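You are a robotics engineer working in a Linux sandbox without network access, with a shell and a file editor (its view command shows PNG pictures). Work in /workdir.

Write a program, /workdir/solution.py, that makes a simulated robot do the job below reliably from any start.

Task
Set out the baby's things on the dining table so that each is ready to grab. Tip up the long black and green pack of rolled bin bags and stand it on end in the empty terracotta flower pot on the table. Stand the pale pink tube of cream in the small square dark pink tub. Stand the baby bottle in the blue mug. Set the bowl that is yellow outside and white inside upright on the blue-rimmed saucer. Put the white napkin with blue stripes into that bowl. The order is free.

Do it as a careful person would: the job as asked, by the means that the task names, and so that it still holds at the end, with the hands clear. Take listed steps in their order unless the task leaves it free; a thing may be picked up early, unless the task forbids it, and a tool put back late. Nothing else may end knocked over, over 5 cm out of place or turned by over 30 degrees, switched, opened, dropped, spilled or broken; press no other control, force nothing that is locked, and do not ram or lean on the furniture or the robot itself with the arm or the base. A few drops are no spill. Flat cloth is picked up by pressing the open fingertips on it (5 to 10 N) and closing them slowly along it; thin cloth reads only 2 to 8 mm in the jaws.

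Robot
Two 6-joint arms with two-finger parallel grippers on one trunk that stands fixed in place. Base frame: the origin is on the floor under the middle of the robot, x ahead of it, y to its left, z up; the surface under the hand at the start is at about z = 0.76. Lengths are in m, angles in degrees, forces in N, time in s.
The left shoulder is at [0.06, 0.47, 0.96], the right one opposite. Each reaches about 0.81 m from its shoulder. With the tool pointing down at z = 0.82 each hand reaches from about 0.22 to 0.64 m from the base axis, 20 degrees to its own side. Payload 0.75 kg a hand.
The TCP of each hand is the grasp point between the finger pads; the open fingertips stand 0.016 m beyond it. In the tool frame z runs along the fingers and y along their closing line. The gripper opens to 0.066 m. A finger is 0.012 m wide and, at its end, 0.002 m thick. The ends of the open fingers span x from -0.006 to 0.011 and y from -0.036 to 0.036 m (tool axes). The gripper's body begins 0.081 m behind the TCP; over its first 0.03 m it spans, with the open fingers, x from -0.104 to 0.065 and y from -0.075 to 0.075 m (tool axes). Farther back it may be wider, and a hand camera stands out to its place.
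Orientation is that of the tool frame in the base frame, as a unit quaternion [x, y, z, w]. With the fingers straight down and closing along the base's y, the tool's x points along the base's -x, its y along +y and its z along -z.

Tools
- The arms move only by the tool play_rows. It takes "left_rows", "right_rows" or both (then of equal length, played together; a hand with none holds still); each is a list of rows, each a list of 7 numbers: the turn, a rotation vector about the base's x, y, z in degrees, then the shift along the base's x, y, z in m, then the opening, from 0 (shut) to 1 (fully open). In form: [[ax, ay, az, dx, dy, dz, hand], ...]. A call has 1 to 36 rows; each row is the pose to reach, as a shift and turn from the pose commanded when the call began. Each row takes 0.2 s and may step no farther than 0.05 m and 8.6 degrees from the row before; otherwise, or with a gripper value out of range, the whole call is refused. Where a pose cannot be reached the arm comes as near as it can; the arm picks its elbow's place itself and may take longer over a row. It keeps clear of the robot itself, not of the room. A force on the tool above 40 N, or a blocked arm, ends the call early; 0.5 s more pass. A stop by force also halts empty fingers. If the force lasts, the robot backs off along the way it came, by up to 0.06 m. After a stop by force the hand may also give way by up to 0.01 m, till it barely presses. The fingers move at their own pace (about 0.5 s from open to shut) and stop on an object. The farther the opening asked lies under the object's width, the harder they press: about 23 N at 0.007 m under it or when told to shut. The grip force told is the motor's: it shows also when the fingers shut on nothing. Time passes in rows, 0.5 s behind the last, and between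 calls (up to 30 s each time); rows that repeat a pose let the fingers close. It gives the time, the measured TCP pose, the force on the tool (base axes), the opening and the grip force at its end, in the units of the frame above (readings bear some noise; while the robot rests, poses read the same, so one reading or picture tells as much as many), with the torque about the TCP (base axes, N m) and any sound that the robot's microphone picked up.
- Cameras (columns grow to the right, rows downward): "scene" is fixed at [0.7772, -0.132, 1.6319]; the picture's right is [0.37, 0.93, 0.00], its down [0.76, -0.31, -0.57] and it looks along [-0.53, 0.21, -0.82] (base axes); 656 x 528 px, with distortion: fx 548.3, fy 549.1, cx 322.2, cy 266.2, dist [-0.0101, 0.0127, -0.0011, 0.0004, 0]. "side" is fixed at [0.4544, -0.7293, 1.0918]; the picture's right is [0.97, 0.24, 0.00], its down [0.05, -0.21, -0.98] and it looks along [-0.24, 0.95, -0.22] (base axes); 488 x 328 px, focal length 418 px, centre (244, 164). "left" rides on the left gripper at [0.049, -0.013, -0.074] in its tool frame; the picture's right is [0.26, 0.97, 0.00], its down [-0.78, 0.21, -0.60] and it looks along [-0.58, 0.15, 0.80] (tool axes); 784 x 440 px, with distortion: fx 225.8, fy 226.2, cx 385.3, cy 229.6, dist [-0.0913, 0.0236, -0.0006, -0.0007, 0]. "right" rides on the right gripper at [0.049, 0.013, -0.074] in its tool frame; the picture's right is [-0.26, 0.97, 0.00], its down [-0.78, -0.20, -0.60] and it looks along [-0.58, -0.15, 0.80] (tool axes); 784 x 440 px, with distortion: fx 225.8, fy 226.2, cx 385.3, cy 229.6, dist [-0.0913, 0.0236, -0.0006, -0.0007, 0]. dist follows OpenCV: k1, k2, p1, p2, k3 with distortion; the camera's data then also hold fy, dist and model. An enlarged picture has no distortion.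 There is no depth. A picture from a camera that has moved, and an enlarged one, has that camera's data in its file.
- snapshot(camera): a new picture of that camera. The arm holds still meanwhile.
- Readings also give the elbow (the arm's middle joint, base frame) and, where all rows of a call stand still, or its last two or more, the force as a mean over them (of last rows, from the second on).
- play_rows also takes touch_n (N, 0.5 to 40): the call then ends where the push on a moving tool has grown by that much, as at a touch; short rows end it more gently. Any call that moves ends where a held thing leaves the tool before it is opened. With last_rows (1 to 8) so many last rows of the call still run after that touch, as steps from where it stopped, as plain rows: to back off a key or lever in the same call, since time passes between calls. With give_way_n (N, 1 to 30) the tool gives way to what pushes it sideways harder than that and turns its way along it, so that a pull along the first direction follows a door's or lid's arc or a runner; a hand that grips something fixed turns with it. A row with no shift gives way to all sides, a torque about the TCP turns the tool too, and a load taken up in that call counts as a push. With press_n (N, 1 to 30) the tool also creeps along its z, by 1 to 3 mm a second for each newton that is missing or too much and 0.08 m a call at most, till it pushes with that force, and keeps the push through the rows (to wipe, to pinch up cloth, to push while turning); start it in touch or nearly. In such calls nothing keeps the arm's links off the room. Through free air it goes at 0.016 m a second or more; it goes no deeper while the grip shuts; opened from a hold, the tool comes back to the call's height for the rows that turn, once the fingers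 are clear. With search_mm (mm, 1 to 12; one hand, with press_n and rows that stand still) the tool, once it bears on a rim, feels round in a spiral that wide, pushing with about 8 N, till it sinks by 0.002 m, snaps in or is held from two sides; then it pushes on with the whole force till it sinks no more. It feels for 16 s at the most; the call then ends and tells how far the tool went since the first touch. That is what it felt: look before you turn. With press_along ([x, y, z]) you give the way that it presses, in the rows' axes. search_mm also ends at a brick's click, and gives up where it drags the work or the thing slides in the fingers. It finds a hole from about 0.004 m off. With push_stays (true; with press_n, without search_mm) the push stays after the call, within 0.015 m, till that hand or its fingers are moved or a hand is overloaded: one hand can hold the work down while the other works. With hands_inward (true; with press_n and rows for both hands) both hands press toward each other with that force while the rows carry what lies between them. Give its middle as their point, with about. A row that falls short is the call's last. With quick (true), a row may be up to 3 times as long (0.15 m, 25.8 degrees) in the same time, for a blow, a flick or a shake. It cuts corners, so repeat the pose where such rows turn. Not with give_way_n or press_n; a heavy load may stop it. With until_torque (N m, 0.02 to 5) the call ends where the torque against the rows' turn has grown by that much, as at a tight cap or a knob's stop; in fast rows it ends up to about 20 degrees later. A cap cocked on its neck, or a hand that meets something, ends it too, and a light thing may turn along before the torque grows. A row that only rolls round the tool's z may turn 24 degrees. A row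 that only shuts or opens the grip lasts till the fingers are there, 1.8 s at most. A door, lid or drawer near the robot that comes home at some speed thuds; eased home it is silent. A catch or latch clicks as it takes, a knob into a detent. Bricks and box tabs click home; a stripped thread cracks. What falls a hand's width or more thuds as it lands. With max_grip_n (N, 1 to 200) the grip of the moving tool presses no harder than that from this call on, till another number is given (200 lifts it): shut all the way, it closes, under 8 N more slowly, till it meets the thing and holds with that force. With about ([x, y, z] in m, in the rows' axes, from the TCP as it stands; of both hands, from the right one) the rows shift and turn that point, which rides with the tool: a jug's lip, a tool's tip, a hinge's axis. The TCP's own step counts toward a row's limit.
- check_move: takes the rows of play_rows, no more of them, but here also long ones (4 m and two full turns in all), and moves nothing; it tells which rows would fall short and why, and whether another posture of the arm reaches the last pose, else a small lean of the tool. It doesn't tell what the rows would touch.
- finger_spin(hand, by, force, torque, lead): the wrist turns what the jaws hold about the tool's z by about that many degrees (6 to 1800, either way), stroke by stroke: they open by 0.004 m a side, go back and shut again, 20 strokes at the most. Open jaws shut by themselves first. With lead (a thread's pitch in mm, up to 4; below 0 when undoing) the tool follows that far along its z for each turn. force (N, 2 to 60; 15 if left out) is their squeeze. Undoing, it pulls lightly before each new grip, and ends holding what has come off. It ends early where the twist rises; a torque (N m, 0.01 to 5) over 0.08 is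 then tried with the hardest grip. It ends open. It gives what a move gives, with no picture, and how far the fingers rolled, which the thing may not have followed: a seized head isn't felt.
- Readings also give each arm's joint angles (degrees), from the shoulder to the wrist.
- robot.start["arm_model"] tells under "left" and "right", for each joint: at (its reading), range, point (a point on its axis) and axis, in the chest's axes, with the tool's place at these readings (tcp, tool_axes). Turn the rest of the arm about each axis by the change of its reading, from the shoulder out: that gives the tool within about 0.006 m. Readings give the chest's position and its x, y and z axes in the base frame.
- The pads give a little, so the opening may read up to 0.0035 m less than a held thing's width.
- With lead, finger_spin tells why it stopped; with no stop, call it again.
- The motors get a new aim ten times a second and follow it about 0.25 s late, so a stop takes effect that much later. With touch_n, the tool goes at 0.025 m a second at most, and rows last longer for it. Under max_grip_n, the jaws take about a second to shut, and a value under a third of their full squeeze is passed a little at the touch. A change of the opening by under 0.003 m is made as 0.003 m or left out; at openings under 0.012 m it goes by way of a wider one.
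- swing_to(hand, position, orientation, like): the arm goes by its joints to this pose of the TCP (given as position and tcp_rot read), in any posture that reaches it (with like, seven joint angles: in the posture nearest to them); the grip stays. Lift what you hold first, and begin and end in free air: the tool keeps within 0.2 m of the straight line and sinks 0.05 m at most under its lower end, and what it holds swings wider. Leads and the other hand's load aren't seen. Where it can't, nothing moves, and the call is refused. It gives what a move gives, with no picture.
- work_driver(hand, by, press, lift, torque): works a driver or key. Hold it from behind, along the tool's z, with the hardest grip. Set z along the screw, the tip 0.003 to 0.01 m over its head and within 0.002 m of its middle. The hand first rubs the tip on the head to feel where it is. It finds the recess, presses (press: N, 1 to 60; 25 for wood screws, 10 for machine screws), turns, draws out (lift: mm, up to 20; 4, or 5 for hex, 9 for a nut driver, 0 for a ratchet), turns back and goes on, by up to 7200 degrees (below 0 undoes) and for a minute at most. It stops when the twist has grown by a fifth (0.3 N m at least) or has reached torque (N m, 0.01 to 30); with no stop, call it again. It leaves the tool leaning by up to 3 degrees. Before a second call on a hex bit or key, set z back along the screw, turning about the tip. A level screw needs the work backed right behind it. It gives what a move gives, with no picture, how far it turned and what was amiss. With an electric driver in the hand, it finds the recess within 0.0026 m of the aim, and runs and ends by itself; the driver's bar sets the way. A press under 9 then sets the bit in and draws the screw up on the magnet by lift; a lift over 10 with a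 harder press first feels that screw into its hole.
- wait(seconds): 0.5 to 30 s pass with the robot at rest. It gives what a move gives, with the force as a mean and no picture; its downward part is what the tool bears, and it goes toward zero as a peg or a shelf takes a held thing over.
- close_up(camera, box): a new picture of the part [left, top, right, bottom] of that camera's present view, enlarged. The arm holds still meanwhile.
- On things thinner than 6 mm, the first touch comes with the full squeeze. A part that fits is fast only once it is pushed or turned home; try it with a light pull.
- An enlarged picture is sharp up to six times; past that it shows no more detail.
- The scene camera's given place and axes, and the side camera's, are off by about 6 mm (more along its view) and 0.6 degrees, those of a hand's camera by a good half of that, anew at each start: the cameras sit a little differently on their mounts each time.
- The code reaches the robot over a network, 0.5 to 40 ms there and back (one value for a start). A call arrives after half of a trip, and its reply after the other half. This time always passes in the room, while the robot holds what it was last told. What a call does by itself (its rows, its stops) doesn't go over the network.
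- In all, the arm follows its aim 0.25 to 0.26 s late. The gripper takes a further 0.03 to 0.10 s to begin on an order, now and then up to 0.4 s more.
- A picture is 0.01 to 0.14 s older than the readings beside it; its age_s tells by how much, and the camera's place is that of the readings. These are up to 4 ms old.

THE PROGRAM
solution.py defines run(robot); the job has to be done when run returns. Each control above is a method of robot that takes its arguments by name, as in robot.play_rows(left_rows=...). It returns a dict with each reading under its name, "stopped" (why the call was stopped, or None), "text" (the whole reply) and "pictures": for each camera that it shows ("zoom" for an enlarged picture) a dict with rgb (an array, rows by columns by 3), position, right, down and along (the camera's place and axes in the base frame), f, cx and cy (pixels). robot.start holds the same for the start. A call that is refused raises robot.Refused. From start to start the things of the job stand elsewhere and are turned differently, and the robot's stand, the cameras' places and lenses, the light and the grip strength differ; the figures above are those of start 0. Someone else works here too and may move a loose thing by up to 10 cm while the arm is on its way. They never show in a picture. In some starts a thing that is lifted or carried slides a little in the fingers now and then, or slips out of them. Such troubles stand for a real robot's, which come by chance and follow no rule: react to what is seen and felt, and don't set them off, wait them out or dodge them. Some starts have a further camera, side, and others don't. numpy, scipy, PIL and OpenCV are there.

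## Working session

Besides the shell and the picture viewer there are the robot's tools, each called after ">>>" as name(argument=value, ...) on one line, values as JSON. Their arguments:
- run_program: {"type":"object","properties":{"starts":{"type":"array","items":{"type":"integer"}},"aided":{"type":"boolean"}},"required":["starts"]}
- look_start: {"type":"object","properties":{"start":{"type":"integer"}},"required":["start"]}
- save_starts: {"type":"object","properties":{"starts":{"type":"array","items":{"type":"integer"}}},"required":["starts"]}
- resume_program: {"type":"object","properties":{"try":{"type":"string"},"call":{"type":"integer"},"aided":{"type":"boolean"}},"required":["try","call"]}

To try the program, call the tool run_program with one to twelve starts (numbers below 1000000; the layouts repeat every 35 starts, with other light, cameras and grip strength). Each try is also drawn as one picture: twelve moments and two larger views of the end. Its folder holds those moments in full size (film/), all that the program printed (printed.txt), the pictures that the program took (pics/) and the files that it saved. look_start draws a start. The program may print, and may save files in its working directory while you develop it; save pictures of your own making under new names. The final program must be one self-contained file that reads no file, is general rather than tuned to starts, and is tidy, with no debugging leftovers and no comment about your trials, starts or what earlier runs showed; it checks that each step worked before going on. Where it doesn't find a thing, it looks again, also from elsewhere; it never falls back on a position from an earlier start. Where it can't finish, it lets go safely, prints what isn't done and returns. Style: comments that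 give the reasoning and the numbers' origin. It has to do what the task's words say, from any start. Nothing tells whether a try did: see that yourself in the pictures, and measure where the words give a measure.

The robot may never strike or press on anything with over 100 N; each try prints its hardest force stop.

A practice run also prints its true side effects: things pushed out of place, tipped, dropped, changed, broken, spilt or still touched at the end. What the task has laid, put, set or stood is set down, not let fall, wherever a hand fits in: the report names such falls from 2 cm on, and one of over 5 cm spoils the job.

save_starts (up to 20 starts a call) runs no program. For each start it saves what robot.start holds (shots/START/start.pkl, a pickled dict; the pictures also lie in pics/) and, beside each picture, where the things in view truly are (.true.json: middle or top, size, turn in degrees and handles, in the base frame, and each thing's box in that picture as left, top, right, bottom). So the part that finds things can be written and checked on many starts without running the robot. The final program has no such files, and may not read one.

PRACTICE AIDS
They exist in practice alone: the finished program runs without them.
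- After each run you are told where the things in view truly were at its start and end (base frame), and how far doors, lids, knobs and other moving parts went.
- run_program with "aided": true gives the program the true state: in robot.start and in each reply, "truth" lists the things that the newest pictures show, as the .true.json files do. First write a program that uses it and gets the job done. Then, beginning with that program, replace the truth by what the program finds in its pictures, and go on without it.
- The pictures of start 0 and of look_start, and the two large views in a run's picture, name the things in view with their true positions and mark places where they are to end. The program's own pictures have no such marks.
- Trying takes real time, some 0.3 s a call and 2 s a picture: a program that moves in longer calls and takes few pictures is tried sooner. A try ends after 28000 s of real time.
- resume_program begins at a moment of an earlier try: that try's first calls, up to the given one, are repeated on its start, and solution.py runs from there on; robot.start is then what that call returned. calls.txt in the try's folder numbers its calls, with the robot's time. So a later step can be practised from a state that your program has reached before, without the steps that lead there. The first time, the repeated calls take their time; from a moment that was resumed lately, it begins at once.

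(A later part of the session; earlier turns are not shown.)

```bash
cd /workdir && cat src/d_plan.py
```

```text
# ----------------------------------------------------------------- planning

# Room to keep free beyond the shapes above: the mug's handle, whichever way it points, and the bottle's neck.
KEEP_OFF = {"mug": [Part(rings((50, 18), (70, 38), (70, 60), (52, 77), n=16))], "bottle": [Part(rings((27, 80), (24, 120), n=16))]}
BODY_SKIN = np.vstack([skin(points, 0.02) for points in HAND_BODY])
FOREARM_SKIN = skin(FOREARM, 0.025)
SKINS = {name: np.vstack([skin(part.points, 0.015) for part in parts if part.planes is not None])
         for name, parts in SHAPES.items()}

# For each thing: where it goes, the height of its foot there, and its grip force in N.
JOBS = {"tube": ("tub", 0.004, 12), "bottle": ("mug", 0.011, 20), "pack": ("pot", 0.007, 30), "bowl": ("saucer", 0.010, 30)}
STAND_OFF = 0.06        # the hand comes and leaves along its fingers by this much
LIFT = 0.03
YAWS = np.arange(0, 360, 10)


def hand_skin(width):
    return np.vstack([BODY_SKIN] + [skin(points, 0.012) for points in fingers(width)])


def unease(clearance):
    """Cost of passing this near to something; places are known to some 3 mm."""
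    return 20 * np.exp(-np.maximum(clearance, -0.005) / 0.008) + 100 * (clearance < 0.002)


class Room:
    """Distance to the nearest obstacle, up to FAR, on a grid over the table."""
    CELL, FAR = 0.004, 0.044
    LOW, SIZE = np.array([0.0, -0.4, 0.75]), np.array([190, 270, 70])

    def __init__(self, things):
        axes = [(low + self.CELL * np.arange(n)).astype(np.float32) for low, n in zip(self.LOW, self.SIZE)]
        x, y, z = np.meshgrid(*axes, indexing="ij", sparse=True)
        plate = np.hypot(np.maximum(x - PLATE_EDGE[0], 0), np.maximum(z - PLATE_EDGE[1], 0))
        # The far side of the table is taken by a plant and, toward the wall on the left, by soft toys.
        beyond = np.minimum(np.minimum(0.72 - x, 0.65 - y), np.maximum(0.61 - x, 0.38 - y))
        # The table's height is known exactly, so a third of the usual distance will do there.
        self.grid = np.minimum(np.minimum(plate, 3 * (z - TABLE)), np.minimum(beyond, self.FAR))
        for thing in things:
            for part in SHAPES[thing.name] + KEEP_OFF.get(thing.name, []):
                if part.planes is not None:
                    corners = thing.pose.apply(part.points)
                    region = tuple(map(slice, self.cell(corners.min(0) - self.FAR), self.cell(corners.max(0) + self.FAR)))
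                    points = np.stack(np.meshgrid(*(a[r] for a, r in zip(axes, region)), indexing="ij"), -1)
                    self.grid[region] = np.minimum(self.grid[region], part.distance(thing.pose.local(points)))

    def cell(self, points):
        return np.clip(((points - self.LOW) / self.CELL + 0.5).astype(int), 0, self.SIZE - 1)

    def clearance(self, poses, points):
        return self.grid[tuple(np.moveaxis(self.cell(poses.apply(points)), -1, 0))].min(-1)

    def cost(self, side, poses, points):
        """Cost of each of an array of tool poses: infinite out of reach; high near obstacles and joint limits,
        with the arm stretched, and with the forearm rolled, where the wrist's play makes the hand's pose less sure."""
        q = joints(poses, side)
        margin = joint_margin(q)
        cost = np.full(len(q), np.inf)
        for some in np.array_split(np.flatnonzero(margin > 0), 1 + len(q) // 500):
            clear = np.minimum(self.clearance(poses[some], points), self.clearance(links(q[some], side)[1], FOREARM_SKIN))
            cost[some] = unease(clear) + 2 * np.exp(-margin[some] / np.radians(6)) + 0.7 * abs(q[some, 3])
        return cost + np.exp((STRAINED - q[:, 2]) / np.radians(7))

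    def visit_cost(self, side, tools, points, rise):
        """Cost of coming to the tool poses along the fingers and of rising from them, or the other way round."""
        cost = self.cost(side, tools, points)
        some = np.flatnonzero(cost < np.inf)
        for by in (STAND_OFF / 2, STAND_OFF):
            cost[some] = np.maximum(cost[some], self.cost(side, tools[some].backed(by), points))
        cost[some] += self.cost(side, tools[some].shifted(rise * UP), points)
        return cost


def footings(thing):
    """Frames with the origin at the end that is to be the foot and z toward the other end; x is up
    where the thing lies. Only the pack may stand on either end."""
    own = thing.pose
    ends = [own, own * Pose(HEIGHT[thing.name] * UP, turn("x", 180))]
    if not thing.lying:
        return [min(ends, key=lambda end: end.p[2])]
    return [end * Pose(R=turn("z", np.degrees(np.arctan2(end.R[2, 1], end.R[2, 0]))))
            for end in ends[:1 + (thing.name == "pack")]]


def grip_poses(height, around, tilt, flip=0):
    """Tool poses on a thing's axis. At tilt 0 the fingers point to the foot, at 90 square across the axis."""
    return Pose(height[:, None] * UP, turn("z", around) @ turn("y", tilt) @ DOWN @ turn("z", flip))


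# The pack is held on the full roll, far enough up to keep the fingers over the pot's rim and its end
# clear of the palm; the bottle by its collar; the tube near its top.
GRIP_HEIGHTS = {"pack": [0.133, 0.143], "bottle": [0.124], "tube": [0.092]}


def grips(name, lying):
    """Ways to hold a thing, in the frame of its footing: the tool poses as it is taken and as it is
    carried, the cost of each, and the opening to come with."""
    tilts = np.arange(-90, 91, 7.5)
    if name == "bowl":      # the wall 9 mm under the rim, where it leans out by 16 degrees
        around, tilt, flip = grid(YAWS, tilts[abs(tilts) < 55], [0, 180])
        wall = Pose(R=turn("z", around)) * Pose((0, 0.061, 0.056), turn("x", -16))
        poses = wall * grip_poses(0 * tilt, 0, tilt, flip)
        return poses, poses, (tilt / 25) ** 2, np.full(len(tilt), 0.036)
    if lying:
        # Held lightly near one end, a lying thing swings down between the pads as that end is raised;
        # only the tube is too light for that. The camera had best be on the side that sees it (flip 0).
        around, tilt, last, flip, height = grid(np.arange(-15, 16, 5), tilts[tilts >= 45], [30, 45], [0, 180], GRIP_HEIGHTS[name])
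        last = tilt if name == "tube" else last
        back = max(0.024 - LYING[name][1], 0)       # keeps the fingertips off the table
        taken, held = (grip_poses(height, around, each, flip).backed(back) for each in (tilt, last))
        cost, width = (around / 15) ** 2 + flip / 60 + ((tilt - last) / 60) ** 2, np.full(len(tilt), WIDEST)
    else:
        around, tilt, height = grid(np.arange(0, 360, 15 if name == "bottle" else 90), tilts, GRIP_HEIGHTS[name])
        taken = held = grip_poses(height, around, tilt)
        across = (name == "tube") & (around % 180 == 0)     # across its thickness the tube has twice the play
        cost, width = (tilt / 50) ** 2 + 2.0 * ~across, np.where(across, 0.056, WIDEST)
    for poses in (taken, held):
        cost = cost + unease(np.min([part.distance(poses.apply(BODY_SKIN)).min(-1) for part in SHAPES[name][:2]], 0)) / 2
    return taken, held, cost, width


def tipping(thing, footing, taken, held):
    """Tool poses, straight up, that raise a lying thing to 65 degrees while its foot stays on the table.

    First it swings in the fingers, while gravity's lever is long; then the hand turns with it."""
    angles = np.linspace(0, 65, 9)
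    turned = footing * Pose(R=turn("y", angles))
    lowest = turned.apply(footing.local(thing.pose.apply(SKINS[thing.name])))[..., 2].min(1)
    swing = taken.step_to(held)
    tools = turned * taken.stepped(np.minimum(np.radians(angles) / (np.linalg.norm(swing[:3]) + 1e-6), 1)[:, None] * swing)
    return Pose(tools.p[0] + (tools.p[:, 2] - tools.p[0, 2] + lowest[0] - lowest)[:, None] * UP, tools.R)


def hover_height(name):
    """Height above its seat at which the thing's foot clears the rim by 20 mm."""
    return HEIGHT[JOBS[name][0]] - JOBS[name][1] + 0.02


def seats(name):
    """The ways in which the thing's footing can end, in its holder's frame. The pack cannot stand free on its
    sealed edge: it is leant against the pot's rim, with its foot toward that side so that it stays steep."""
    yaw, toward = grid(YAWS, [-1, 1] if name == "pack" else [0])
    return Pose(JOBS[name][1] * UP, turn("z", yaw)) * Pose(np.outer(toward, [0.01, 0, 0]), turn("y", 9 * toward))


class Plan:
    """One way to take a thing: the arm and its opening, the thing's footing (in its own frame), and the
    tool's pose on that footing as the thing is taken and as it is carried."""

    def __init__(self, cost=np.inf, side=None, width=None, footing=None, taken=None, held=None):
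        self.cost, self.side, self.width = cost, side, width
        self.footing, self.taken, self.held = footing, taken, held

    def grasp(self, thing):
        return thing.pose * self.footing * self.taken

    def raising(self, thing):
        """Tool poses from the grasp until the thing is on end, with its foot still where it rests."""
        if thing.lying:
            return tipping(thing, thing.pose * self.footing, self.taken, self.held)
        return stack([self.grasp(thing)] * 2)


def taking_costs(thing, room, choices, failed=()):
    """For each arm, footing and opening, the cost of all the grips; those like a failed plan's cost more."""
    taken, _, own_cost, widths = choices
    for side in SHOULDER:
        for footing in footings(thing):
            for width in np.unique(widths):
                these = np.flatnonzero((widths == width) & (own_cost < 20))
                tools = footing * taken[these]
                cost = own_cost[these] + room.visit_cost(side, tools, hand_skin(width), LIFT)
                for plan in failed:
                    cost += 4 * (plan.side == side) * (abs(tools.R - plan.grasp(thing).R).max((1, 2)) < 0.25)
                order = np.argsort(cost)
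                yield side, footing, width, these[order], cost[order]


def plan_move(thing, holder, room, failed=()):
    """The cheapest way to take the thing and to set it into its holder."""
    name, best = thing.name, Plan()
    taken, held, _, _ = choices = grips(name, thing.lying)
    for side, footing, width, these, cost in taking_costs(thing, room, choices, failed):
        points = hand_skin(width)
        for k, so_far in zip(these[:60], cost):
            if so_far + 1 >= best.cost:
                break
            plan = Plan(so_far, side, width, thing.pose.inv() * footing, taken[k], held[k])
            path, placed = plan.raising(thing), holder.pose * seats(name) * held[k]
            swing = abs(joints(placed, side) - joints(path[-1], side)).max(1)
            plan.cost += (room.visit_cost(side, placed, points, hover_height(name)) + 0.5 * swing).min()
            plan.cost += room.cost(side, path[1:], points).max() if thing.lying else 0
            best = min(best, plan, key=lambda each: each.cost)
    return best


def plan_drag(pack, room, failed=()):
    """Close to the base plate there is no room for the fingers to go deep round the lying pack. A
    shallow, slanting pinch is enough to draw it out. Returns that pinch and where to take it."""
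    around, tilt, flip, height, back = grid(np.arange(-40, 41, 5), [60, 75, 90], [0, 180], [0.105, 0.125, 0.145], [0.008, 0.012])
    pinches = grip_poses(height, around, tilt, flip).backed(back)
    best = Plan()
    choices = pinches, pinches, (around / 30) ** 2 + 200 * back + 20 * height, np.full(len(back), 0.06)
    for side, footing, width, these, cost in taking_costs(pack, room, choices, failed):
        if cost[0] < best.cost:
            best = Plan(cost[0], side, width, pack.pose.inv() * footing, pinches[these[0]])
    if best.side is None:
        return best, None
    pinch = best.grasp(pack)
    yaw, dx, dy = grid([-20, -10, 0, 10, 20], np.arange(-0.03, 0.051, 0.01), np.arange(-0.06, 0.061, 0.02))
    goals = Pose(pinch.p + np.c_[dx, dy, 0 * dx], turn("z", yaw) @ pinch.R)
    halfway = pinch.stepped(pinch.step_to(goals) / 2)
    body = pinch.local(pack.pose.apply(SKINS["pack"]))[pack.pose.apply(SKINS["pack"])[:, 2] > TABLE + 0.012]
    cost = 30 * np.hypot(dx, dy) + abs(yaw) / 20 + room.visit_cost(best.side, goals, hand_skin(best.width), LIFT) / 2
    for poses in (halfway, goals):
        cost += (unease(room.clearance(poses, body)) + room.cost(best.side, poses, hand_skin(0.05))) / 2
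    choices = grips("pack", True)
    few = np.argsort(cost)[:50]
    later = [min(each[0] for *_, each in taking_costs(Body(goals[k] * pinch.inv() * pack.pose, "pack"), room, choices)) for k in few]
    return best, goals[few[np.argmin(cost[few] + 2 * np.array(later))]]


def within_reach(poses, side, stretch=STRETCH):
    """The poses, drawn level toward the shoulder as far as the arm's length asks."""
    wrist = poses.backed(TO_TCP).p - SHOULDER[side]
    allowed = np.sqrt(np.maximum(stretch ** 2 - wrist[..., 2:] ** 2, 1e-4))
    return poses.shifted(wrist * [1, 1, 0] * np.minimum(allowed / np.linalg.norm(wrist[..., :2], axis=-1, keepdims=True) - 1, 0))


def plan_route(side, start, end, room, points):
    """A path up, across and down: the lowest and shortest that keeps the points (tool frame) clear.

    The hand turns as it would with all joints running evenly, so no joint meets its limit on the way."""
    s = np.linspace(0, 1, 30)[:, None]
    turned = links(joints(start, side) * (1 - s) + joints(end, side) * s, side)[2].R
    aside = np.sin(np.pi * s) * unit(np.cross(UP, end.p - start.p))
    best = (np.inf, None)
    for bulge in (0, 0.05, -0.05, 0.1, -0.1, 0.15, -0.15):
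        level = Pose(start.p * (1 - s) + end.p * s + bulge * aside, turned)
        lowest = level.apply(points)[..., 2:].min(1)
        for floor, stretch in zip(*grid(TABLE + np.arange(0.035, 0.26, 0.02), [STRETCH, EASY_STRETCH])):
            across = within_reach(level.shifted(np.maximum(floor - lowest, 0) * UP), side, stretch)
            path = stack([*straight(start, across[0])[:-1], *across, *straight(across[-1], end)[1:]])
            lengths = np.linalg.norm(np.diff(path.p, axis=0), axis=1)
            cost = np.minimum(room.cost(side, path, points), 1000)[1:]
            jump = abs(np.diff(joints(path, side), axis=0)).max()
            total = (cost * (lengths + 0.002)).sum() / 0.05 + 8 * lengths.sum() + 1000 * (jump > 0.6)
            best = min(best, (total, path), key=lambda pair: pair[0])
    return best
```

```bash
cd /workdir && cat src/f_job.py
```

```text
# ------------------------------------------------------------------ the job

# An idle hand waits over the base plate, out of the other arm's way and of the cameras' view of the table.
REST = {side: Pose((0.17, 0.32 * sign, 1.06), turn("z", -40 * sign) @ DOWN) for side, sign in (("left", 1), ("right", -1))}
# Places to look from for a thing that is not found; they are above anything on the table.
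LOOKOUTS = [(side, Pose((x, y, 1.04), turn("z", yaw) @ DOWN)) for side, x, y, yaw in (
    ("left", 0.19, 0.16, -10), ("right", 0.20, -0.12, 10), ("left", 0.33, 0.34, -20), ("right", 0.36, -0.05, 30))]
# What the opening reads with the thing in the fingers; shut on nothing it reads under EMPTY.
GRIP_WIDTH = {"tube": (0.015, 0.05), "bottle": (0.04, 0.059), "pack": (0.035, 0.058), "bowl": (0.0012, 0.02)}
EMPTY = 0.0005
LIGHT_GRIP = 9          # N: holds the pack's weight several times over, but lets it swing
TOO_TIGHT = 100         # a cost from which a move would touch something
NAPKIN_HANGS = 0.33     # a fold or two open as it is lifted, and it hangs up to 0.25 m; the bowl's rim adds 0.07
TRIES = 5


def attempt(step, *arguments):
    """Run a step; returns whether it went through."""
    try:
        step(*arguments)
    except Trouble as trouble:
        print("Trouble:", trouble)
        return False
    return True


def held_by(world, arm):
    return [thing for thing in world.all() if thing.carrier is arm]


def travel(world, arm, goal):
    """Take the hand, and what it holds, to a pose along a clear route."""
    load = held_by(world, arm)
    room = Room([thing for thing in world.all() if thing not in load])
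    points = np.vstack([hand_skin(arm.width if load else max(arm.width, arm.opening * WIDEST))]
                       + [thing.place.apply(SKINS[thing.name]) for thing in load])
    arm.follow(plan_route(arm.name, arm.pose, goal, room, points)[1], 0.02 if load else 0.03)


def rest(world, arm):
    if arm.miss(REST[arm.name]) > 0.05:
        arm.opening = 1.0
        travel(world, arm, REST[arm.name])


def use(world, side):
    """The arm on that side, once the other one is out of its way."""
    rest(world, world.arms["right" if side == "left" else "left"])
    return world.arms[side]


def look_around(world, satisfied):
    for side, pose in LOOKOUTS:
        if not satisfied():
            arm = use(world, side)
            travel(world, arm, pose)
            world.look(arm)


def require(world, *names):
    """Look for whatever is missing, as it may be in the way; the named things cannot be done without."""
    look_around(world, lambda: not world.missing())
    for name in set(names) & set(world.missing()):
        raise Trouble("the %s is not found" % name)


def reach(world, thing, plan):
    """Bring the open hand round the thing, looking on the way. False if the plan no longer holds."""
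    arm, planned, moves = use(world, plan.side), plan.grasp(thing), world.moves
    arm.opening = plan.width / WIDEST
    travel(world, arm, within_reach(planned.backed(STAND_OFF).shifted(LIFT * UP), arm.name))
    for distance in (STAND_OFF, STAND_OFF / 2, 0):
        world.look(arm, thing.name)
        if world.moves > moves or apart(planned, plan.grasp(thing)) > 0.025:
            if not distance:
                arm.go(arm.pose.backed(STAND_OFF / 2))
            return False
        arm.go(plan.grasp(thing).backed(distance), tries=1 if distance else 5)
    if arm.miss(plan.grasp(thing)) > 0.008:
        raise Trouble("the hand did not get to the " + thing.name)
    return True


def grip(arm, name, force):
    arm.set_width(0, max_grip_n=force)
    low, high = GRIP_WIDTH[name]
    if not low < arm.width < high:
        raise Trouble("the fingers did not close on the " + name)


def check_hold(arm, name):
    if arm.width < EMPTY:
        raise Slip("the %s is not in the fingers" % name)


def release(world, arm, thing, width, carrier=None):
    arm.set_width(width)
    thing.hand_to(carrier)
    world.doubt.reset(thing, thing.leeway(6))
    arm.go(arm.pose.backed(STAND_OFF))
    world.look(arm, thing.name)


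def draw_out(world, pack, plan, goal):
    """Slide the lying pack to where the fingers can get round it."""
    arm, step = world.arms[plan.side], plan.grasp(pack).step_to(goal)
    if reach(world, pack, plan):
        grip(arm, "pack", 15)
        start = arm.pose
        arm.go(plan.grasp(pack).stepped(step).shifted(0.001 * UP), 0.006, tries=2)
        step = start.step_to(arm.pose) * [0, 0, 1, 1, 1, 0]
        pack.place = start.stepped(step) * start.inv() * pack.pose
        release(world, arm, pack, plan.width)


def approach(world, name, tried):
    """Plan how to take the thing and bring the hand round it. Plans that were tried before are avoided."""
    drags = []
    for _ in range(7):
        thing, holder, room = world.things[name], world.things[JOBS[name][0]], Room(world.all(name))
        plan = plan_move(thing, holder, room, tried)
        if name == "pack" and thing.lying and plan.cost > 25 and len(drags) < 3:
            drag, goal = plan_drag(thing, room, drags)
            if drag.cost + 8 < plan.cost and apart(drag.grasp(thing), goal) > 0.005:
                drags.append(drag)
                draw_out(world, thing, drag, goal)
                continue
        if plan.cost > TOO_TIGHT:
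            raise Trouble("there is no room to take the " + name)
        tried.append(plan)
        if reach(world, thing, plan):
            return plan
        tried.pop()
    raise Trouble("the %s does not stay in place" % name)


def set_down(world, thing, plan):
    """Carry the thing over its holder, line it up by eye, lower it and let go."""
    name, arm = thing.name, world.arms[plan.side]
    holder, hover = world.things[JOBS[name][0]], hover_height(name)

    def goal(seat, height=0.0):
        return (holder.pose * seat * (thing.place * plan.footing).inv()).shifted(height * UP)

    def above(seat):
        return (arm.pose.p - goal(seat).p)[2]

    def off(seat):
        """How far the foot is from over its seat, and half a millimetre more for each degree of wrong lean."""
        step = (thing.pose * plan.footing).step_to(holder.pose * seat)
        return np.linalg.norm(step[3:5]) + 0.03 * np.linalg.norm(step[:3])

    seat, entered = None, max(hover - 0.035, 0.01)
    for _ in range(9):
        check_hold(arm, name)
        world.look(arm, name, *[holder.name] * (seat is not None))
        if seat is None or off(seat) > 0.025:
            goals = goal(seats(name))
            cost = Room(world.all(name)).visit_cost(arm.name, goals, hand_skin(plan.width), hover)
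            if cost.min() > TOO_TIGHT:
                raise Trouble("the %s cannot be set down as it is held" % name)
            seat = seats(name)[np.argmin(cost + 0.5 * abs(joints(goals, arm.name) - arm.q).max(1))]
            travel(world, arm, goal(seat, hover))
        elif off(seat) < 0.008 and above(seat) < entered + 0.008:
            break
        else:
            # In stages, so that a thing that did land on the rim is not pressed on it: over the rim, just inside.
            arm.go(goal(seat, entered if off(seat) < 0.005 else hover - 0.008), 0.008, tries=2)
    else:
        raise Trouble("the %s would not line up with the %s" % (name, holder.name))
    arm.go(goal(seat, 0.004), 0.008)
    arm.go(goal(seat, -0.003), 0.004)
    check_hold(arm, name)
    if above(seat) > 0.012:
        raise Trouble("the %s does not go down" % name)
    release(world, arm, thing, plan.width, holder)


def put_back(world, thing, plan, path):
    """Leave a held thing on the table, the way it was raised, at the nearest place that is clear."""
    arm, room = world.arms[plan.side], Room(world.all(thing.name))
    body = (path[-1] * thing.place).apply(SKINS[thing.name])
    path = path.shifted((TABLE - body[:, 2].min()) * UP)
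    shifts = np.c_[tuple(grid(np.arange(-0.2, 0.21, 0.02), np.arange(-0.2, 0.21, 0.02), [0.0]))]
    resting_skin = (path[0] * (plan.footing * plan.taken).inv()).apply(SKINS[thing.name])
    cost = (20 * np.linalg.norm(shifts, axis=1) + room.visit_cost(arm.name, path[0].shifted(shifts), hand_skin(plan.width), LIFT)
            + unease(room.clearance(Pose(shifts), resting_skin[resting_skin[:, 2] > TABLE + 0.012])))
    path = path.shifted(shifts[cost.argmin()])
    travel(world, arm, path[-1].shifted(LIFT * UP))
    arm.go(path[-1], 0.006, tries=2)
    arm.set_width(0, rows=1, max_grip_n=LIGHT_GRIP)
    arm.follow(path[::-1], 0.008)


def set_out(world, name, tried):
    """Take one of the solid things, tip it up if it lies, and stand it in its holder."""
    require(world, name, JOBS[name][0])
    if world.seated(name):
        return
    plan = approach(world, name, tried)
    arm, thing, force = world.arms[plan.side], world.things[name], JOBS[name][2]
    path, lying = plan.raising(thing), thing.lying
    grip(arm, name, LIGHT_GRIP if lying else force)
    thing.hand_to(arm)
    world.doubt.reset(thing, thing.leeway(3))
    for attempt in range(3):
        try:
            if lying and not attempt:
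                arm.follow(path, 0.01)
                arm.go(path[-1])
                thing.place = (plan.footing * plan.held).inv()
            else:
                arm.go(within_reach(arm.pose.shifted(LIFT * UP), arm.name), 0.01)
            if lying:
                arm.set_width(0, rows=1, max_grip_n=force)
            return set_down(world, thing, plan)
        except Trouble as trouble:
            if isinstance(trouble, Slip) or thing.carrier is not arm:
                raise
            print("Trying again:", trouble)
    put_back(world, thing, plan, path)
    raise Trouble("the %s was put back, to be taken another way" % name)


def hand_over(world, arm, place, height, across=None):
    """The easiest pose with the fingers straight down at a place, closing along `across` if that is given."""
    poses = Pose(place * [1, 1, 0] + height * UP, turn("z", YAWS) @ DOWN)
    in_bowl = "bowl" in world.things and np.linalg.norm((place - world.things["bowl"].pose.p)[:2]) < 0.03
    cost = Room(world.all("bowl", "saucer") if in_bowl else world.all()).visit_cost(arm.name, poses, hand_skin(WIDEST), 0.1)
    cost += 0.5 * abs(joints(poses, arm.name) - arm.q).max(1)
    if across is not None:
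        cost += 12 * np.linalg.norm(np.cross(poses.R[..., 1], across), axis=1)
    if cost.min() > TOO_TIGHT:
        raise Trouble("there is no room for the hand at the napkin")
    return poses[cost.argmin()]


def pinch_off_table(world, arm):
    """Gather the napkin in its middle, along its length: across its width the folds make it too stiff."""
    pose = None
    for _ in range(5):
        look_around(world, lambda: len(world.napkin()))
        cloth = world.napkin()
        if not len(cloth):
            raise Trouble("the napkin is not found")
        lengthwise = np.linalg.svd(cloth - cloth.mean(0), full_matrices=False)[2][0]
        last, pose = pose, hand_over(world, use(world, arm.name), cloth.mean(0), TABLE + 0.024, lengthwise)
        if last is not None and apart(last, pose) < 0.04:
            break
        arm.opening = 1.0
        travel(world, arm, pose.shifted(0.1 * UP))
        world.look(arm)
    else:
        raise Trouble("the napkin does not stay in place")
    arm.go(pose.shifted(0.02 * UP))
    arm.go(pose)
    # A second stroke gathers it further and catches more layers, so that it opens less when lifted.
    for stroke in range(4):
        if stroke:
            arm.play(np.zeros((4, 6)), 1.0)
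        arm.play(np.zeros((8, 6)), 1.0, press_n=8)
        arm.play(np.zeros((17, 6)), np.maximum(1 - np.arange(1, 18) / 14, 0), press_n=8, max_grip_n=200)
        if stroke and arm.width > EMPTY:
            break


def pinch_in_bowl(world, arm, toward):
    """Take hold of the folds that stand up in the bowl, with the fingertips just clear of its floor."""
    bowl = world.things["bowl"].pose.p
    arm.opening = 0.05 / WIDEST
    pose = hand_over(world, arm, bowl + 0.008 * toward, bowl[2] + 0.031, toward)
    travel(world, arm, pose.shifted(0.09 * UP))
    arm.go(pose, 0.008, tries=2)
    arm.set_width(0, rows=6, max_grip_n=200)


def inspect_bowl(world, arm):
    """Look into the bowl from above. Returns whether the napkin shows in it, and the way it hangs out, if it does."""
    for _ in range(3):
        bowl = world.things["bowl"].pose.p
        pose = hand_over(world, arm, bowl, bowl[2] + 0.04).shifted(0.18 * UP)
        arm.opening = 1.0
        travel(world, arm, pose)
        world.look(arm, "bowl")
        if np.linalg.norm(world.things["bowl"].pose.p - bowl) < 0.02:
            break
    share, outside = world.napkin_at_bowl()
    # Stripes cover a fifth of the cloth. A corner over the rim is some 5 cm2; a flap down the outside, 30.
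    inside, hangs_out = share > 0.03, np.linalg.norm(outside, axis=1).sum() > 0.0014
    world.napkin_stowed = inside and not hangs_out
    return inside, unit(outside.sum(0)) if hangs_out else np.zeros(3)


def lower_napkin(world, arm, aside):
    """Lift the pinched napkin until it hangs free, and let it down into the bowl until the pinch is near its floor."""
    arm.go(within_reach(arm.pose.shifted((TABLE + NAPKIN_HANGS - arm.pose.p[2]) * UP), arm.name), 0.02)
    for _ in range(3):
        check_hold(arm, "napkin")
        bowl = world.things["bowl"].pose.p
        pose = hand_over(world, arm, bowl, bowl[2] + 0.04)
        travel(world, arm, pose.shifted((NAPKIN_HANGS - 0.04) * UP + aside))
        world.look(arm)
        if np.linalg.norm(world.things["bowl"].pose.p - bowl) < 0.015:
            break
    check_hold(arm, "napkin")
    arm.go(pose.shifted(0.1 * UP + aside), 0.015)
    arm.go(pose.shifted(world.things["bowl"].pose.p - bowl))


def stow_napkin(world, tried):
    """Put the napkin into the bowl, or put it in anew if it hangs out."""
    require(world, "bowl")
    arm = use(world, "left")        # that side of the table holds the napkin and the saucer
    inside, hangs_out = inspect_bowl(world, arm) if tried else (False, np.zeros(3))
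    if world.napkin_stowed:
        return
    tried.append(inside and not (tried[-1] and len(world.napkin())))       # where one way failed, the other is next
    if tried[-1]:
        pinch_in_bowl(world, arm, hangs_out)
    else:
        pinch_off_table(world, arm)
    check_hold(arm, "napkin")
    taken = arm.pose
    # A part that hung out before is likely to hang to that side again, so the hand keeps to the other.
    if not attempt(lower_napkin, world, arm, -0.02 * hangs_out) and arm.width > EMPTY:
        travel(world, arm, taken.shifted(0.02 * UP))
    arm.set_width(0.04)
    arm.go(within_reach(arm.pose.shifted(0.1 * UP), arm.name))
    inspect_bowl(world, arm)


def get_clear(world, arm):
    """Open the hand and draw it back or up, whichever is freer. What it held has to be found again."""
    arm.set_width(min(max(arm.width + 0.025, arm.opening * WIDEST), WIDEST))
    room, points = Room(world.all()), hand_skin(arm.width)
    ways = [straight(arm.pose, within_reach(arm.pose.backed(back).shifted((STAND_OFF - back) * UP), arm.name))
            for back in (STAND_OFF, STAND_OFF / 2, 0)]
    for thing in held_by(world, arm):
        world.lose(thing.name)
    arm.follow(min(ways, key=lambda way: np.minimum(room.cost(arm.name, way, points), 200).sum()), 0.01)
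    arm.go(within_reach(arm.pose.shifted(STAND_OFF * UP), arm.name), 0.02)


def stand_back(world, in_trouble):
    """Take both hands to rest and look at everything."""
    for arm in world.arms.values():
        if held_by(world, arm) or in_trouble and arm.pose.p[2] < TABLE + 0.22:
            get_clear(world, arm)
    for arm in world.arms.values():
        rest(world, arm)
    for arm in world.arms.values():
        world.look(arm, *JOBS)
    world.lose_doubtful()


def run(robot):
    world = World(robot)
    for arm in world.arms.values():
        attempt(rest, world, arm)
    world.survey()
    tried, tries = {name: [] for name in [*JOBS, "napkin"]}, dict.fromkeys([*JOBS, "napkin"], 0)

    def pending():
        return [name for name in world.undone() if tries[name] < TRIES]

    while pending():
        # What has failed waits for the rest, which may make room for it; the napkin needs the bowl in place.
        name = min(pending(), key=lambda each: TRIES if each == "napkin" else tries[each])
        tries[name] += 1
        if name == "napkin":
            went_through = attempt(stow_napkin, world, tried[name])
        else:
            world.napkin_stowed &= name != "bowl"
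            went_through = attempt(set_out, world, name, tried[name])
        if not went_through or not pending():
            for in_trouble in (not went_through, True, True):
                if attempt(stand_back, world, in_trouble):
                    break
    print("Not done: " + ", ".join(world.undone()) if world.undone() else "All five things are set out.")
```

```bash
cd /workdir && cat src/c_arm.py src/e_world.py
```

```text
# --------------------------------------------------------------------- arms

# The arm as robot.start["arm_model"] describes it: waist, shoulder, elbow and a three-axis wrist.
SHOULDER = {"left": np.array([0.06, 0.47, 0.96]), "right": np.array([0.06, -0.47, 0.96])}
TO_ELBOW, TO_WRIST, TO_TCP = np.array([0.06, 0, 0.3]), 0.3, 0.2
# Joint friction reads as a force along the arm that grows as the elbow straightens: some 24 N at
# an elbow angle of 75 degrees, 32 N at 55, and the 40 N that stop a call at about 42.
STRAINED = np.radians(50)
STRETCH, EASY_STRETCH = 0.585, 0.555        # wrist from shoulder, at elbow angles of 42 and 59 degrees
# Joint ranges in degrees, less a margin; the wrist also stays bent, away from its singular posture.
LIMITS = np.radians([(-100, 100), (-60, 64), (25, 165), (-150, 150), (14, 118), (-165, 165)]).T
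# A joint starts to move only once its command leads it by this much (measured, in degrees).
FRICTION = np.radians([0.2, 0.9, 0.6, 0.1, 0.35, 0.2]) * 0.8
DOWN = np.diag([-1.0, 1.0, -1.0])       # fingers straight down, closing along y


class Trouble(Exception):
    """A step did not work out; it is taken up again from a new look."""


class Slip(Trouble):
    """What the hand held is gone."""


class Strain(Trouble):
    """A stop by force with the arm so far stretched that the joints' friction alone can cause it."""


def links(q, side):
    """Frames of the upper arm, the forearm and the tool for joint angles (..., 6)."""
    a = np.moveaxis(np.degrees(q), -1, 0)
    upper = Pose(SHOULDER[side], turn("z", a[0]) @ turn("y", a[1]))
    fore = upper * Pose(TO_ELBOW, turn("y", a[2])) * Pose(R=turn("z", a[3]))
    return upper, fore, fore * Pose(TO_WRIST * UP, turn("y", a[4]) @ turn("z", a[5])) * Pose(TO_TCP * UP)


def joints(pose, side):
    """Joint angles for a tool pose, elbow up. Beyond its reach the arm comes out straight."""
    x, y, z = np.moveaxis(pose.backed(TO_TCP).p - SHOULDER[side], -1, 0)
    upper, crook = np.linalg.norm(TO_ELBOW), np.arctan2(TO_ELBOW[0], TO_ELBOW[2])
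    bend = np.arccos(np.clip((x * x + y * y + z * z - upper ** 2 - TO_WRIST ** 2) / (2 * upper * TO_WRIST), -1, 1))
    waist, elbow = np.arctan2(y, x), bend + crook
    shoulder = np.arctan2(np.hypot(x, y), z) - np.arctan2(TO_WRIST * np.sin(bend), upper + TO_WRIST * np.cos(bend)) - crook
    M = turn("y", -np.degrees(shoulder + elbow)) @ turn("z", -np.degrees(waist)) @ pose.R
    return np.stack([waist, shoulder, elbow, np.arctan2(M[..., 1, 2], M[..., 0, 2]),
                     np.arccos(np.clip(M[..., 2, 2], -1, 1)), np.arctan2(M[..., 2, 1], -M[..., 2, 0])], -1)


def joint_margin(q):
    return np.minimum(q - LIMITS[0], LIMITS[1] - q).min(-1)


def straight(start, end, count=8):
    return start.stepped(np.linspace(0, 1, count)[:, None] * start.step_to(end))


def apart(a, b):
    """Distance between two poses; a turn counts as it shows 0.1 m from the origin."""
    step = a.step_to(b)
    return np.hypot(0.1 * np.linalg.norm(step[:3]), np.linalg.norm(step[3:]))


class Arm(Body):
    """One arm. The hand truly lies up to 6 degrees from where it is read; that is carried as an
    offset on each joint, which the pictures of the hand's camera keep correcting."""

    def __init__(self, robot, side):
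        super().__init__(None, side)
        self.robot, self.offset, self.lead = robot, np.zeros(6), np.zeros(6)
        self.opening, self.travelled = 1.0, np.zeros(6)
        self.read(robot.start)
        self.mount = self.pose.inv() * camera_pose(robot.start["pictures"][side])

    def read(self, reply):
        turned = Rotation.from_quat(reply[self.name + "_tcp_rot"]).as_matrix()
        self.q = joints(Pose(reply[self.name + "_position"], turned), self.name)
        self.width = reply[self.name + "_gripper_width"]
        self.correct(0)

    def correct(self, step):
        self.offset = self.offset + step
        self.place = links(self.q + self.offset, self.name)[2]

    def basis(self):
        return self.pose.step_to(links(self.q + self.offset + 1e-5 * np.eye(6), self.name)[2]).T / 1e-5

    def pieces(self):
        """The arm as convex point sets in the base frame."""
        upper, fore, tool = links(self.q + self.offset, self.name)
        return [upper.apply(UPPER_ARM), fore.apply(FOREARM)] + [tool.apply(p) for p in fingers(self.width) + HAND_BODY]

    def play(self, steps, openings, **options):
        rows = np.c_[np.degrees(steps[:, :3]), steps[:, 3:], np.ones(len(steps)) * openings]
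        try:
            reply = self.robot.play_rows(**{self.name + "_rows": rows.tolist()}, **options)
        except self.robot.Refused as refusal:
            raise Trouble(refusal) from None
        before = self.q
        self.read(reply)
        self.travelled += abs(self.q - before)
        self.opening = rows[-1, 6]
        if reply["stopped"] or any("short" in key for key in reply):
            self.lead = np.zeros(6)
            reason = reply["stopped"] or "the %s arm fell short" % self.name
            strained = "force" in reason and self.q[2] < STRAINED + np.radians(5)
            raise (Slip if "left the tool" in reason else Strain if strained else Trouble)(reason)
        return reply

    def follow(self, path, pace):
        """Move along an array of true tool poses. A stretched arm that is stopped goes on from where it is."""
        for _ in range(3):
            try:
                return self.drive(path, pace)
            except Strain:
                nearest = np.argmin([self.miss(pose) for pose in path[:-1]])
                path = stack([self.pose, *path[nearest + 1:]])
        self.drive(path, pace)

    def drive(self, path, pace):
        """Play the rows for a path, about `pace` metres and at most 5 degrees each."""
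        way = joints(path, self.name) - self.offset
        way[0] = self.q
        steps = path[:-1].step_to(path[1:])
        turns = np.maximum(np.linalg.norm(steps[:, :3], axis=1), abs(np.diff(way, axis=0)).max(1))
        run = np.r_[0, np.cumsum(np.maximum(np.linalg.norm(steps[:, 3:], axis=1) / pace, turns / np.radians(5)) + 1e-6)]
        # One more row at each end for a soft start and stop.
        count = int(np.ceil(run[-1])) + 2
        advance = np.cumsum(np.minimum(np.minimum(np.arange(count), np.arange(count)[::-1]) + 0.5, 1.5))
        wanted = np.stack([np.interp(advance / advance[-1] * run[-1], run, angles) for angles in way.T], 1)
        # The arm's sag changes along a long way, so the last rows of one are a call of their own that makes up for it.
        cut = count - 6 if count > 16 else count
        reached = self.q
        for part in np.array_split(wanted[:cut], -(-cut // 36)) + [wanted[cut:]] * (cut < count):
            start, last, commands = links(self.q + self.lead, self.name)[2], self.q, []
            fading = np.maximum(1 - np.arange(1, len(part) + 1) / 4, 0)[:, None] * (self.q - reached)
            reached = part[-1]
            for q in part + fading:
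                # Each joint's command leads it in the way it is to go, so that friction leaves no lag.
                self.lead = self.lead + np.clip(np.clip(self.lead + 5 * (q - last), -FRICTION, FRICTION) - self.lead,
                                                -FRICTION, FRICTION)
                commands.append(q + self.lead)
                last = q
            self.play(start.step_to(links(np.array(commands), self.name)[2]), self.opening)

    def miss(self, pose):
        return apart(self.pose, pose)

    def go(self, pose, pace=0.012, tries=1):
        """Straight move. The joints stick and slip by some millimetres, so with more tries it is
        repeated until it happens to end well: within 2 mm, and 1.5 mm more for each repeat."""
        for repeat in range(tries):
            self.follow(straight(self.pose, pose), pace)
            if self.miss(pose) < 0.002 + 0.0015 * repeat:
                break

    def set_width(self, width, rows=3, **options):
        openings = np.linspace(self.opening, width / WIDEST, rows + 1)[1:]
        return self.play(np.zeros((rows + 2, 6)), np.r_[openings, openings[-1], openings[-1]], **options)


# ------------------------------------------------------------ what is where

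# Things in the order in which they are sought: those of a colour of their own first.
PLAIN, OTHERS = ["pot", "tub", "tissue box", "mug", "tube", "bottle"], ["saucer", "bowl", "pack"]
# How far from the middle of its holder's opening (m) and how far from upright (degrees) a thing can be when it is in.
PLAY = {"tube": (0.04, 35), "bottle": (0.02, 16), "pack": (0.045, 35), "bowl": (0.014, 9)}
FOUND, SURE = 0.33, 0.62        # merits; wrong places stay under the first, clear views reach the second


def middle(thing):
    return thing.pose.apply(HEIGHT[thing.name] / 2 * UP)


def swung(thing):
    """Poses that a held thing can take by swinging about the closing line and sliding down."""
    swing, slide = grid(np.arange(-60, 61, 5), [0, 0.008, 0.016, 0.024])
    poses = thing.carrier.pose * Pose(R=turn("y", swing)) * thing.place
    return poses.backed(slide * np.sign(thing.pose.R[2, 2]))


def in_holder(name, holder):
    """Poses of a thing that stands or leans in its holder, whichever way it is turned."""
    lean, toward, yaw = grid({"pack": [0, 10, 20], "tube": [0, 15], "bottle": [0, 6], "bowl": [0]}[name],
                             np.arange(0, 360, 45), np.arange(0, SYMMETRY.get(name, 1), 30))
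    keep = (lean > 0) | (toward == 0)
    return (holder.pose * Pose(JOBS[name][1] * UP, turn("z", toward) @ turn("y", lean) @ turn("z", yaw - toward)))[keep]


class World:
    """The poses of all things, cameras and hands, kept up to date from pictures."""

    def __init__(self, robot):
        self.robot, self.things, self.views = robot, {}, []
        self.moves = 0          # counts the times that a thing turned out to be elsewhere
        self.last_seen = {}     # where things were when they slipped from the hand
        self.napkin_stowed = False
        pictures = robot.start["pictures"]
        self.arms = {side: Arm(robot, side) for side in SHOULDER}
        self.cameras = [Body(camera_pose(pictures[name]), name) for name in ("scene", "side") if name in pictures]
        # The task sheet's figures for the cameras; for the joints, what adds up to its 2 to 6 degrees.
        self.doubt = Doubt({camera: np.diag(np.r_[np.radians([0.6] * 3), 0.005, 0.005, 0.01] ** 2) for camera in self.cameras})
        for arm in self.arms.values():
            self.doubt.reset(arm, np.diag(np.radians([1.5, 2, 2.5, 3, 3.5, 2.5]) ** 2))
            self.seat_camera(arm, pictures[arm.name])

    def all(self, *but):
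        return [thing for name, thing in self.things.items() if name not in but]

    def missing(self):
        return [name for name in PLAIN + OTHERS if name not in self.things]

    def lose(self, name):
        self.last_seen[name] = middle(self.things.pop(name))

    def undone(self):
        return [name for name in JOBS if not self.seated(name)] + ["napkin"] * (not self.napkin_stowed)

    @staticmethod
    def seat_camera(arm, picture):
        """Find how the hand's camera truly sits, from the fingertips in its picture."""
        view, tips = View(picture, Body(arm.pose), arm.mount), Body(arm.pose, "fingers")
        fit([view], [tips], [tips], Doubt({tips: tips.spread(0.35, 3.5)}), (5, 3, 2, 1))
        arm.mount = tips.pose.inv() * view.pose

    def view(self, body):
        picture = self.robot.snapshot(camera=body.name)["pictures"][body.name]
        view = View(picture, body, body.mount if isinstance(body, Arm) else Pose())
        for arm in self.arms.values():
            for points in map(arm.pose.apply, fingers(arm.width)) if arm is body else arm.pieces():
                view.cover(points, 7 if arm is body else 3)
        return view

    def survey(self):
        """The first look: find what is plain to see from above, then line up each further camera on that."""
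        views = self.views = [self.view(body) for body in self.cameras + list(self.arms.values())]
        for name in PLAIN:
            self.seek(name, views[:1])
        for count in range(2, len(views) + 1):
            newest = views[count - 1]
            fit(views[:count], self.all(), self.all(), self.doubt, (20, 12, 6), {newest.body: aim(newest, self.all())})
        for arm in self.arms.values():
            arm.travelled = np.zeros(6)
        self.review(PLAIN)

    def look(self, arm, *watched):
        """Correct all poses from new pictures of the fixed cameras and of this hand's.

        The watched things are those that the hand is about to meet: they are checked more strictly."""
        for each in self.arms.values():     # the joints' offsets change with the posture
            self.doubt.widen(each, np.diag((np.radians(0.1) + 0.025 * np.minimum(each.travelled, 0.8)) ** 2))
            each.travelled = np.zeros(6)
        for thing in self.all():
            self.doubt.widen(thing, thing.leeway(3 if thing.carrier is arm or thing.name in watched else 0.7))
        self.views = [self.view(body) for body in self.cameras + [arm]]
        fit(self.views, self.all(), self.all(), self.doubt, (22, 14, 8, 4, 2))
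        self.review(watched)

    def review(self, watched):
        """Seek anew what is still missing, or does not show where it should."""
        changed = False
        for name in PLAIN + OTHERS:
            if name in self.things:
                shown = np.array([support([view], self.things[name], self.all()) for view in self.views])
                share, total = shown[shown[:, 1] > 5].T
                if not len(share) or (np.average(share, weights=total) > 0.6 if name in watched else share.max() > 0.45):
                    continue
            changed |= self.seek(name, self.views)
        if changed:
            fit(self.views, self.all(), self.all(), self.doubt, (10, 5, 2))

    def whereabouts(self, name, views):
        """The ways in which a thing can be placed, the likeliest first: each a carrier and some poses."""
        thing, holder = self.things.get(name), self.things.get(JOBS[name][0]) if name in JOBS else None
        if thing and isinstance(thing.carrier, Arm):
            yield thing.carrier, [rough_fit(name, swung(thing)[part::4], np.zeros((1, 3)), views)[1] for part in range(4)]
            return
        if thing:
            yield thing.carrier, [thing.pose]
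        last = middle(thing) if thing else self.last_seen.get(name)
        if holder and last is not None:
            yield holder, [rough_fit(name, in_holder(name, holder), square(0.02), views)[1]]
        for near in [None] if last is None else [last, None]:
            for lying in [name == "pack"] + [True] * (name in ("tube", "bottle") and len(views) > 1):
                yield None, on_table(name, views, lying, near)

    def seek(self, name, views):
        """Search for a thing, and take it to be where it fits clearly better than at its old place."""
        thing, others, found = self.things.get(name), self.all(name), None
        score = max(FOUND, merit(views, thing, self.all()) + 0.06) if thing else FOUND
        # What was put in its holder and still shows its colour there is given up only for a clear sight of it elsewhere.
        settled = thing and thing.carrier and not absent(views, thing, self.all())
        for carrier, poses in self.whereabouts(name, views):
            fits, candidate = best_of(name, poses, carrier, views, others)
            if fits > max(score, SURE if settled and not carrier else 0):
                if np.prod(support([view for view in views if view.steep], candidate, others + [candidate])) > 6:
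                    score, found = fits, candidate
            if found and score > SURE:
                break
        if found:
            thing = self.things.setdefault(name, found)
            self.moves += thing is found or apart(thing.pose, found.pose) > 0.01
            thing.carrier, thing.place = found.carrier, found.place
            self.doubt.reset(thing, thing.leeway(6 if thing.carrier else 25))
        return found is not None

    def lose_doubtful(self):
        """Give up the places that the newest pictures contradict, so that those things are sought from elsewhere."""
        for thing in self.all(*[each.carrier.name for each in self.all() if each.carrier]):
            share, total = support(self.views, thing, self.all())
            if total > 20 and share < (0.3 if absent(self.views, thing, self.all()) else 0.12):
                self.lose(thing.name)

    def seated(self, name):
        """Whether the thing stands in (or on) its holder: foot down, near the middle, and steep enough."""
        holder, height, _ = JOBS[name]
        if name not in self.things or holder not in self.things or isinstance(self.things[name].carrier, Arm):
            return False
        foot = self.things[holder].pose.inv() * min(footings(self.things[name]), key=lambda end: end.p[2])
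        off, lean = PLAY[name]
        at_rim = foot.apply((HEIGHT[holder] - height) * UP)
        return np.hypot(*at_rim[:2]) < off and foot.p[2] < height + 0.018 and foot.R[2, 2] > np.cos(np.radians(lean))

    def stripes(self, height, hidden_by):
        """Points of a level plane where the newest pictures show thin blue lines on white."""
        points = np.stack(np.meshgrid(np.arange(0.19, 0.72, 0.002), np.arange(-0.3, 0.6, 0.002), height), -1)[:, :, 0]
        found = np.zeros(points.shape[:2], bool)
        for view in (view for view in self.views if view.steep):
            masked = copy.copy(view)
            masked.free = view.free.copy()
            for thing in hidden_by:
                for part in SHAPES[thing.name]:
                    masked.cover(thing.pose.apply(part.points), 3)
            uv = view.project(points)
            tone = sample(view.tone, uv)
            # A stripe is 5 mm wide and lowers both colour ratios; the tablecloth's green stitches only the first.
            ground = cv2.morphologyEx(tone[..., :2], cv2.MORPH_CLOSE, np.ones((8, 8)))
            white = (abs(ground - [0.04, 0.0]) < [0.12, 0.16]).all(2) & (tone[..., 2] > -1.1)
            line = white & (ground - tone[..., :2] > [0.07, 0.035]).all(2) & (tone[..., :2].max(2) < 0)
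            line &= sample(masked.free, uv) > 0.99
            _, pieces, sizes, _ = cv2.connectedComponentsWithStats(line.astype(np.uint8))
            found |= line & (sizes[pieces, cv2.CC_STAT_AREA] >= 20)
        return points, found

    def napkin(self):
        """Points all over the napkin where it lies on the table; none if it is not seen there."""
        points, found = self.stripes(TABLE + 0.004, self.all())
        cloth = cv2.morphologyEx(found.astype(np.uint8), cv2.MORPH_CLOSE, np.ones((21, 21)))    # stripes are 31 mm apart
        count, patches = cv2.connectedComponents(cv2.morphologyEx(cloth, cv2.MORPH_OPEN, np.ones((7, 7))))
        sizes = np.bincount(patches[found & (patches > 0)], minlength=count)
        return points[(patches == sizes.argmax()) & (sizes.max() > 100)]        # one stripe covers about 130 cells

    def napkin_at_bowl(self):
        """From the hand's picture of the bowl from above: the share of its opening that shows stripes, and the
        cloth that lies out over the rim, as level offsets from the middle, each times the area that it stands for."""
        view = self.views[-1]
        angle, radius = np.meshgrid(np.radians(np.arange(0, 360, 3)), np.arange(0.01, 0.11, 0.001))
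        outward = np.stack([np.cos(angle), np.sin(angle), 0 * angle], -1)
        uv = view.project(self.things["bowl"].pose.p + HEIGHT["bowl"] * UP + radius[..., None] * outward)
        seen = sample(view.free, uv) > 0.99
        stripes = seen & (sample(view.like("stripe"), uv) > 0.5)
        # The yellow rim parts the white inside from the tablecloth's pale border, except where cloth covers it.
        pale = seen & (sample(view.like("napkin"), uv) > 0.5) & (cv2.dilate(stripes.astype(np.uint8), np.ones((33, 11))) > 0)
        over = np.minimum.accumulate(pale | (radius < 0.06)) & (radius > 0.067)
        area = radius * np.radians(3) * 0.001
        return np.average(stripes[radius < 0.06], weights=area[radius < 0.06]), (outward * area[..., None])[over]
```

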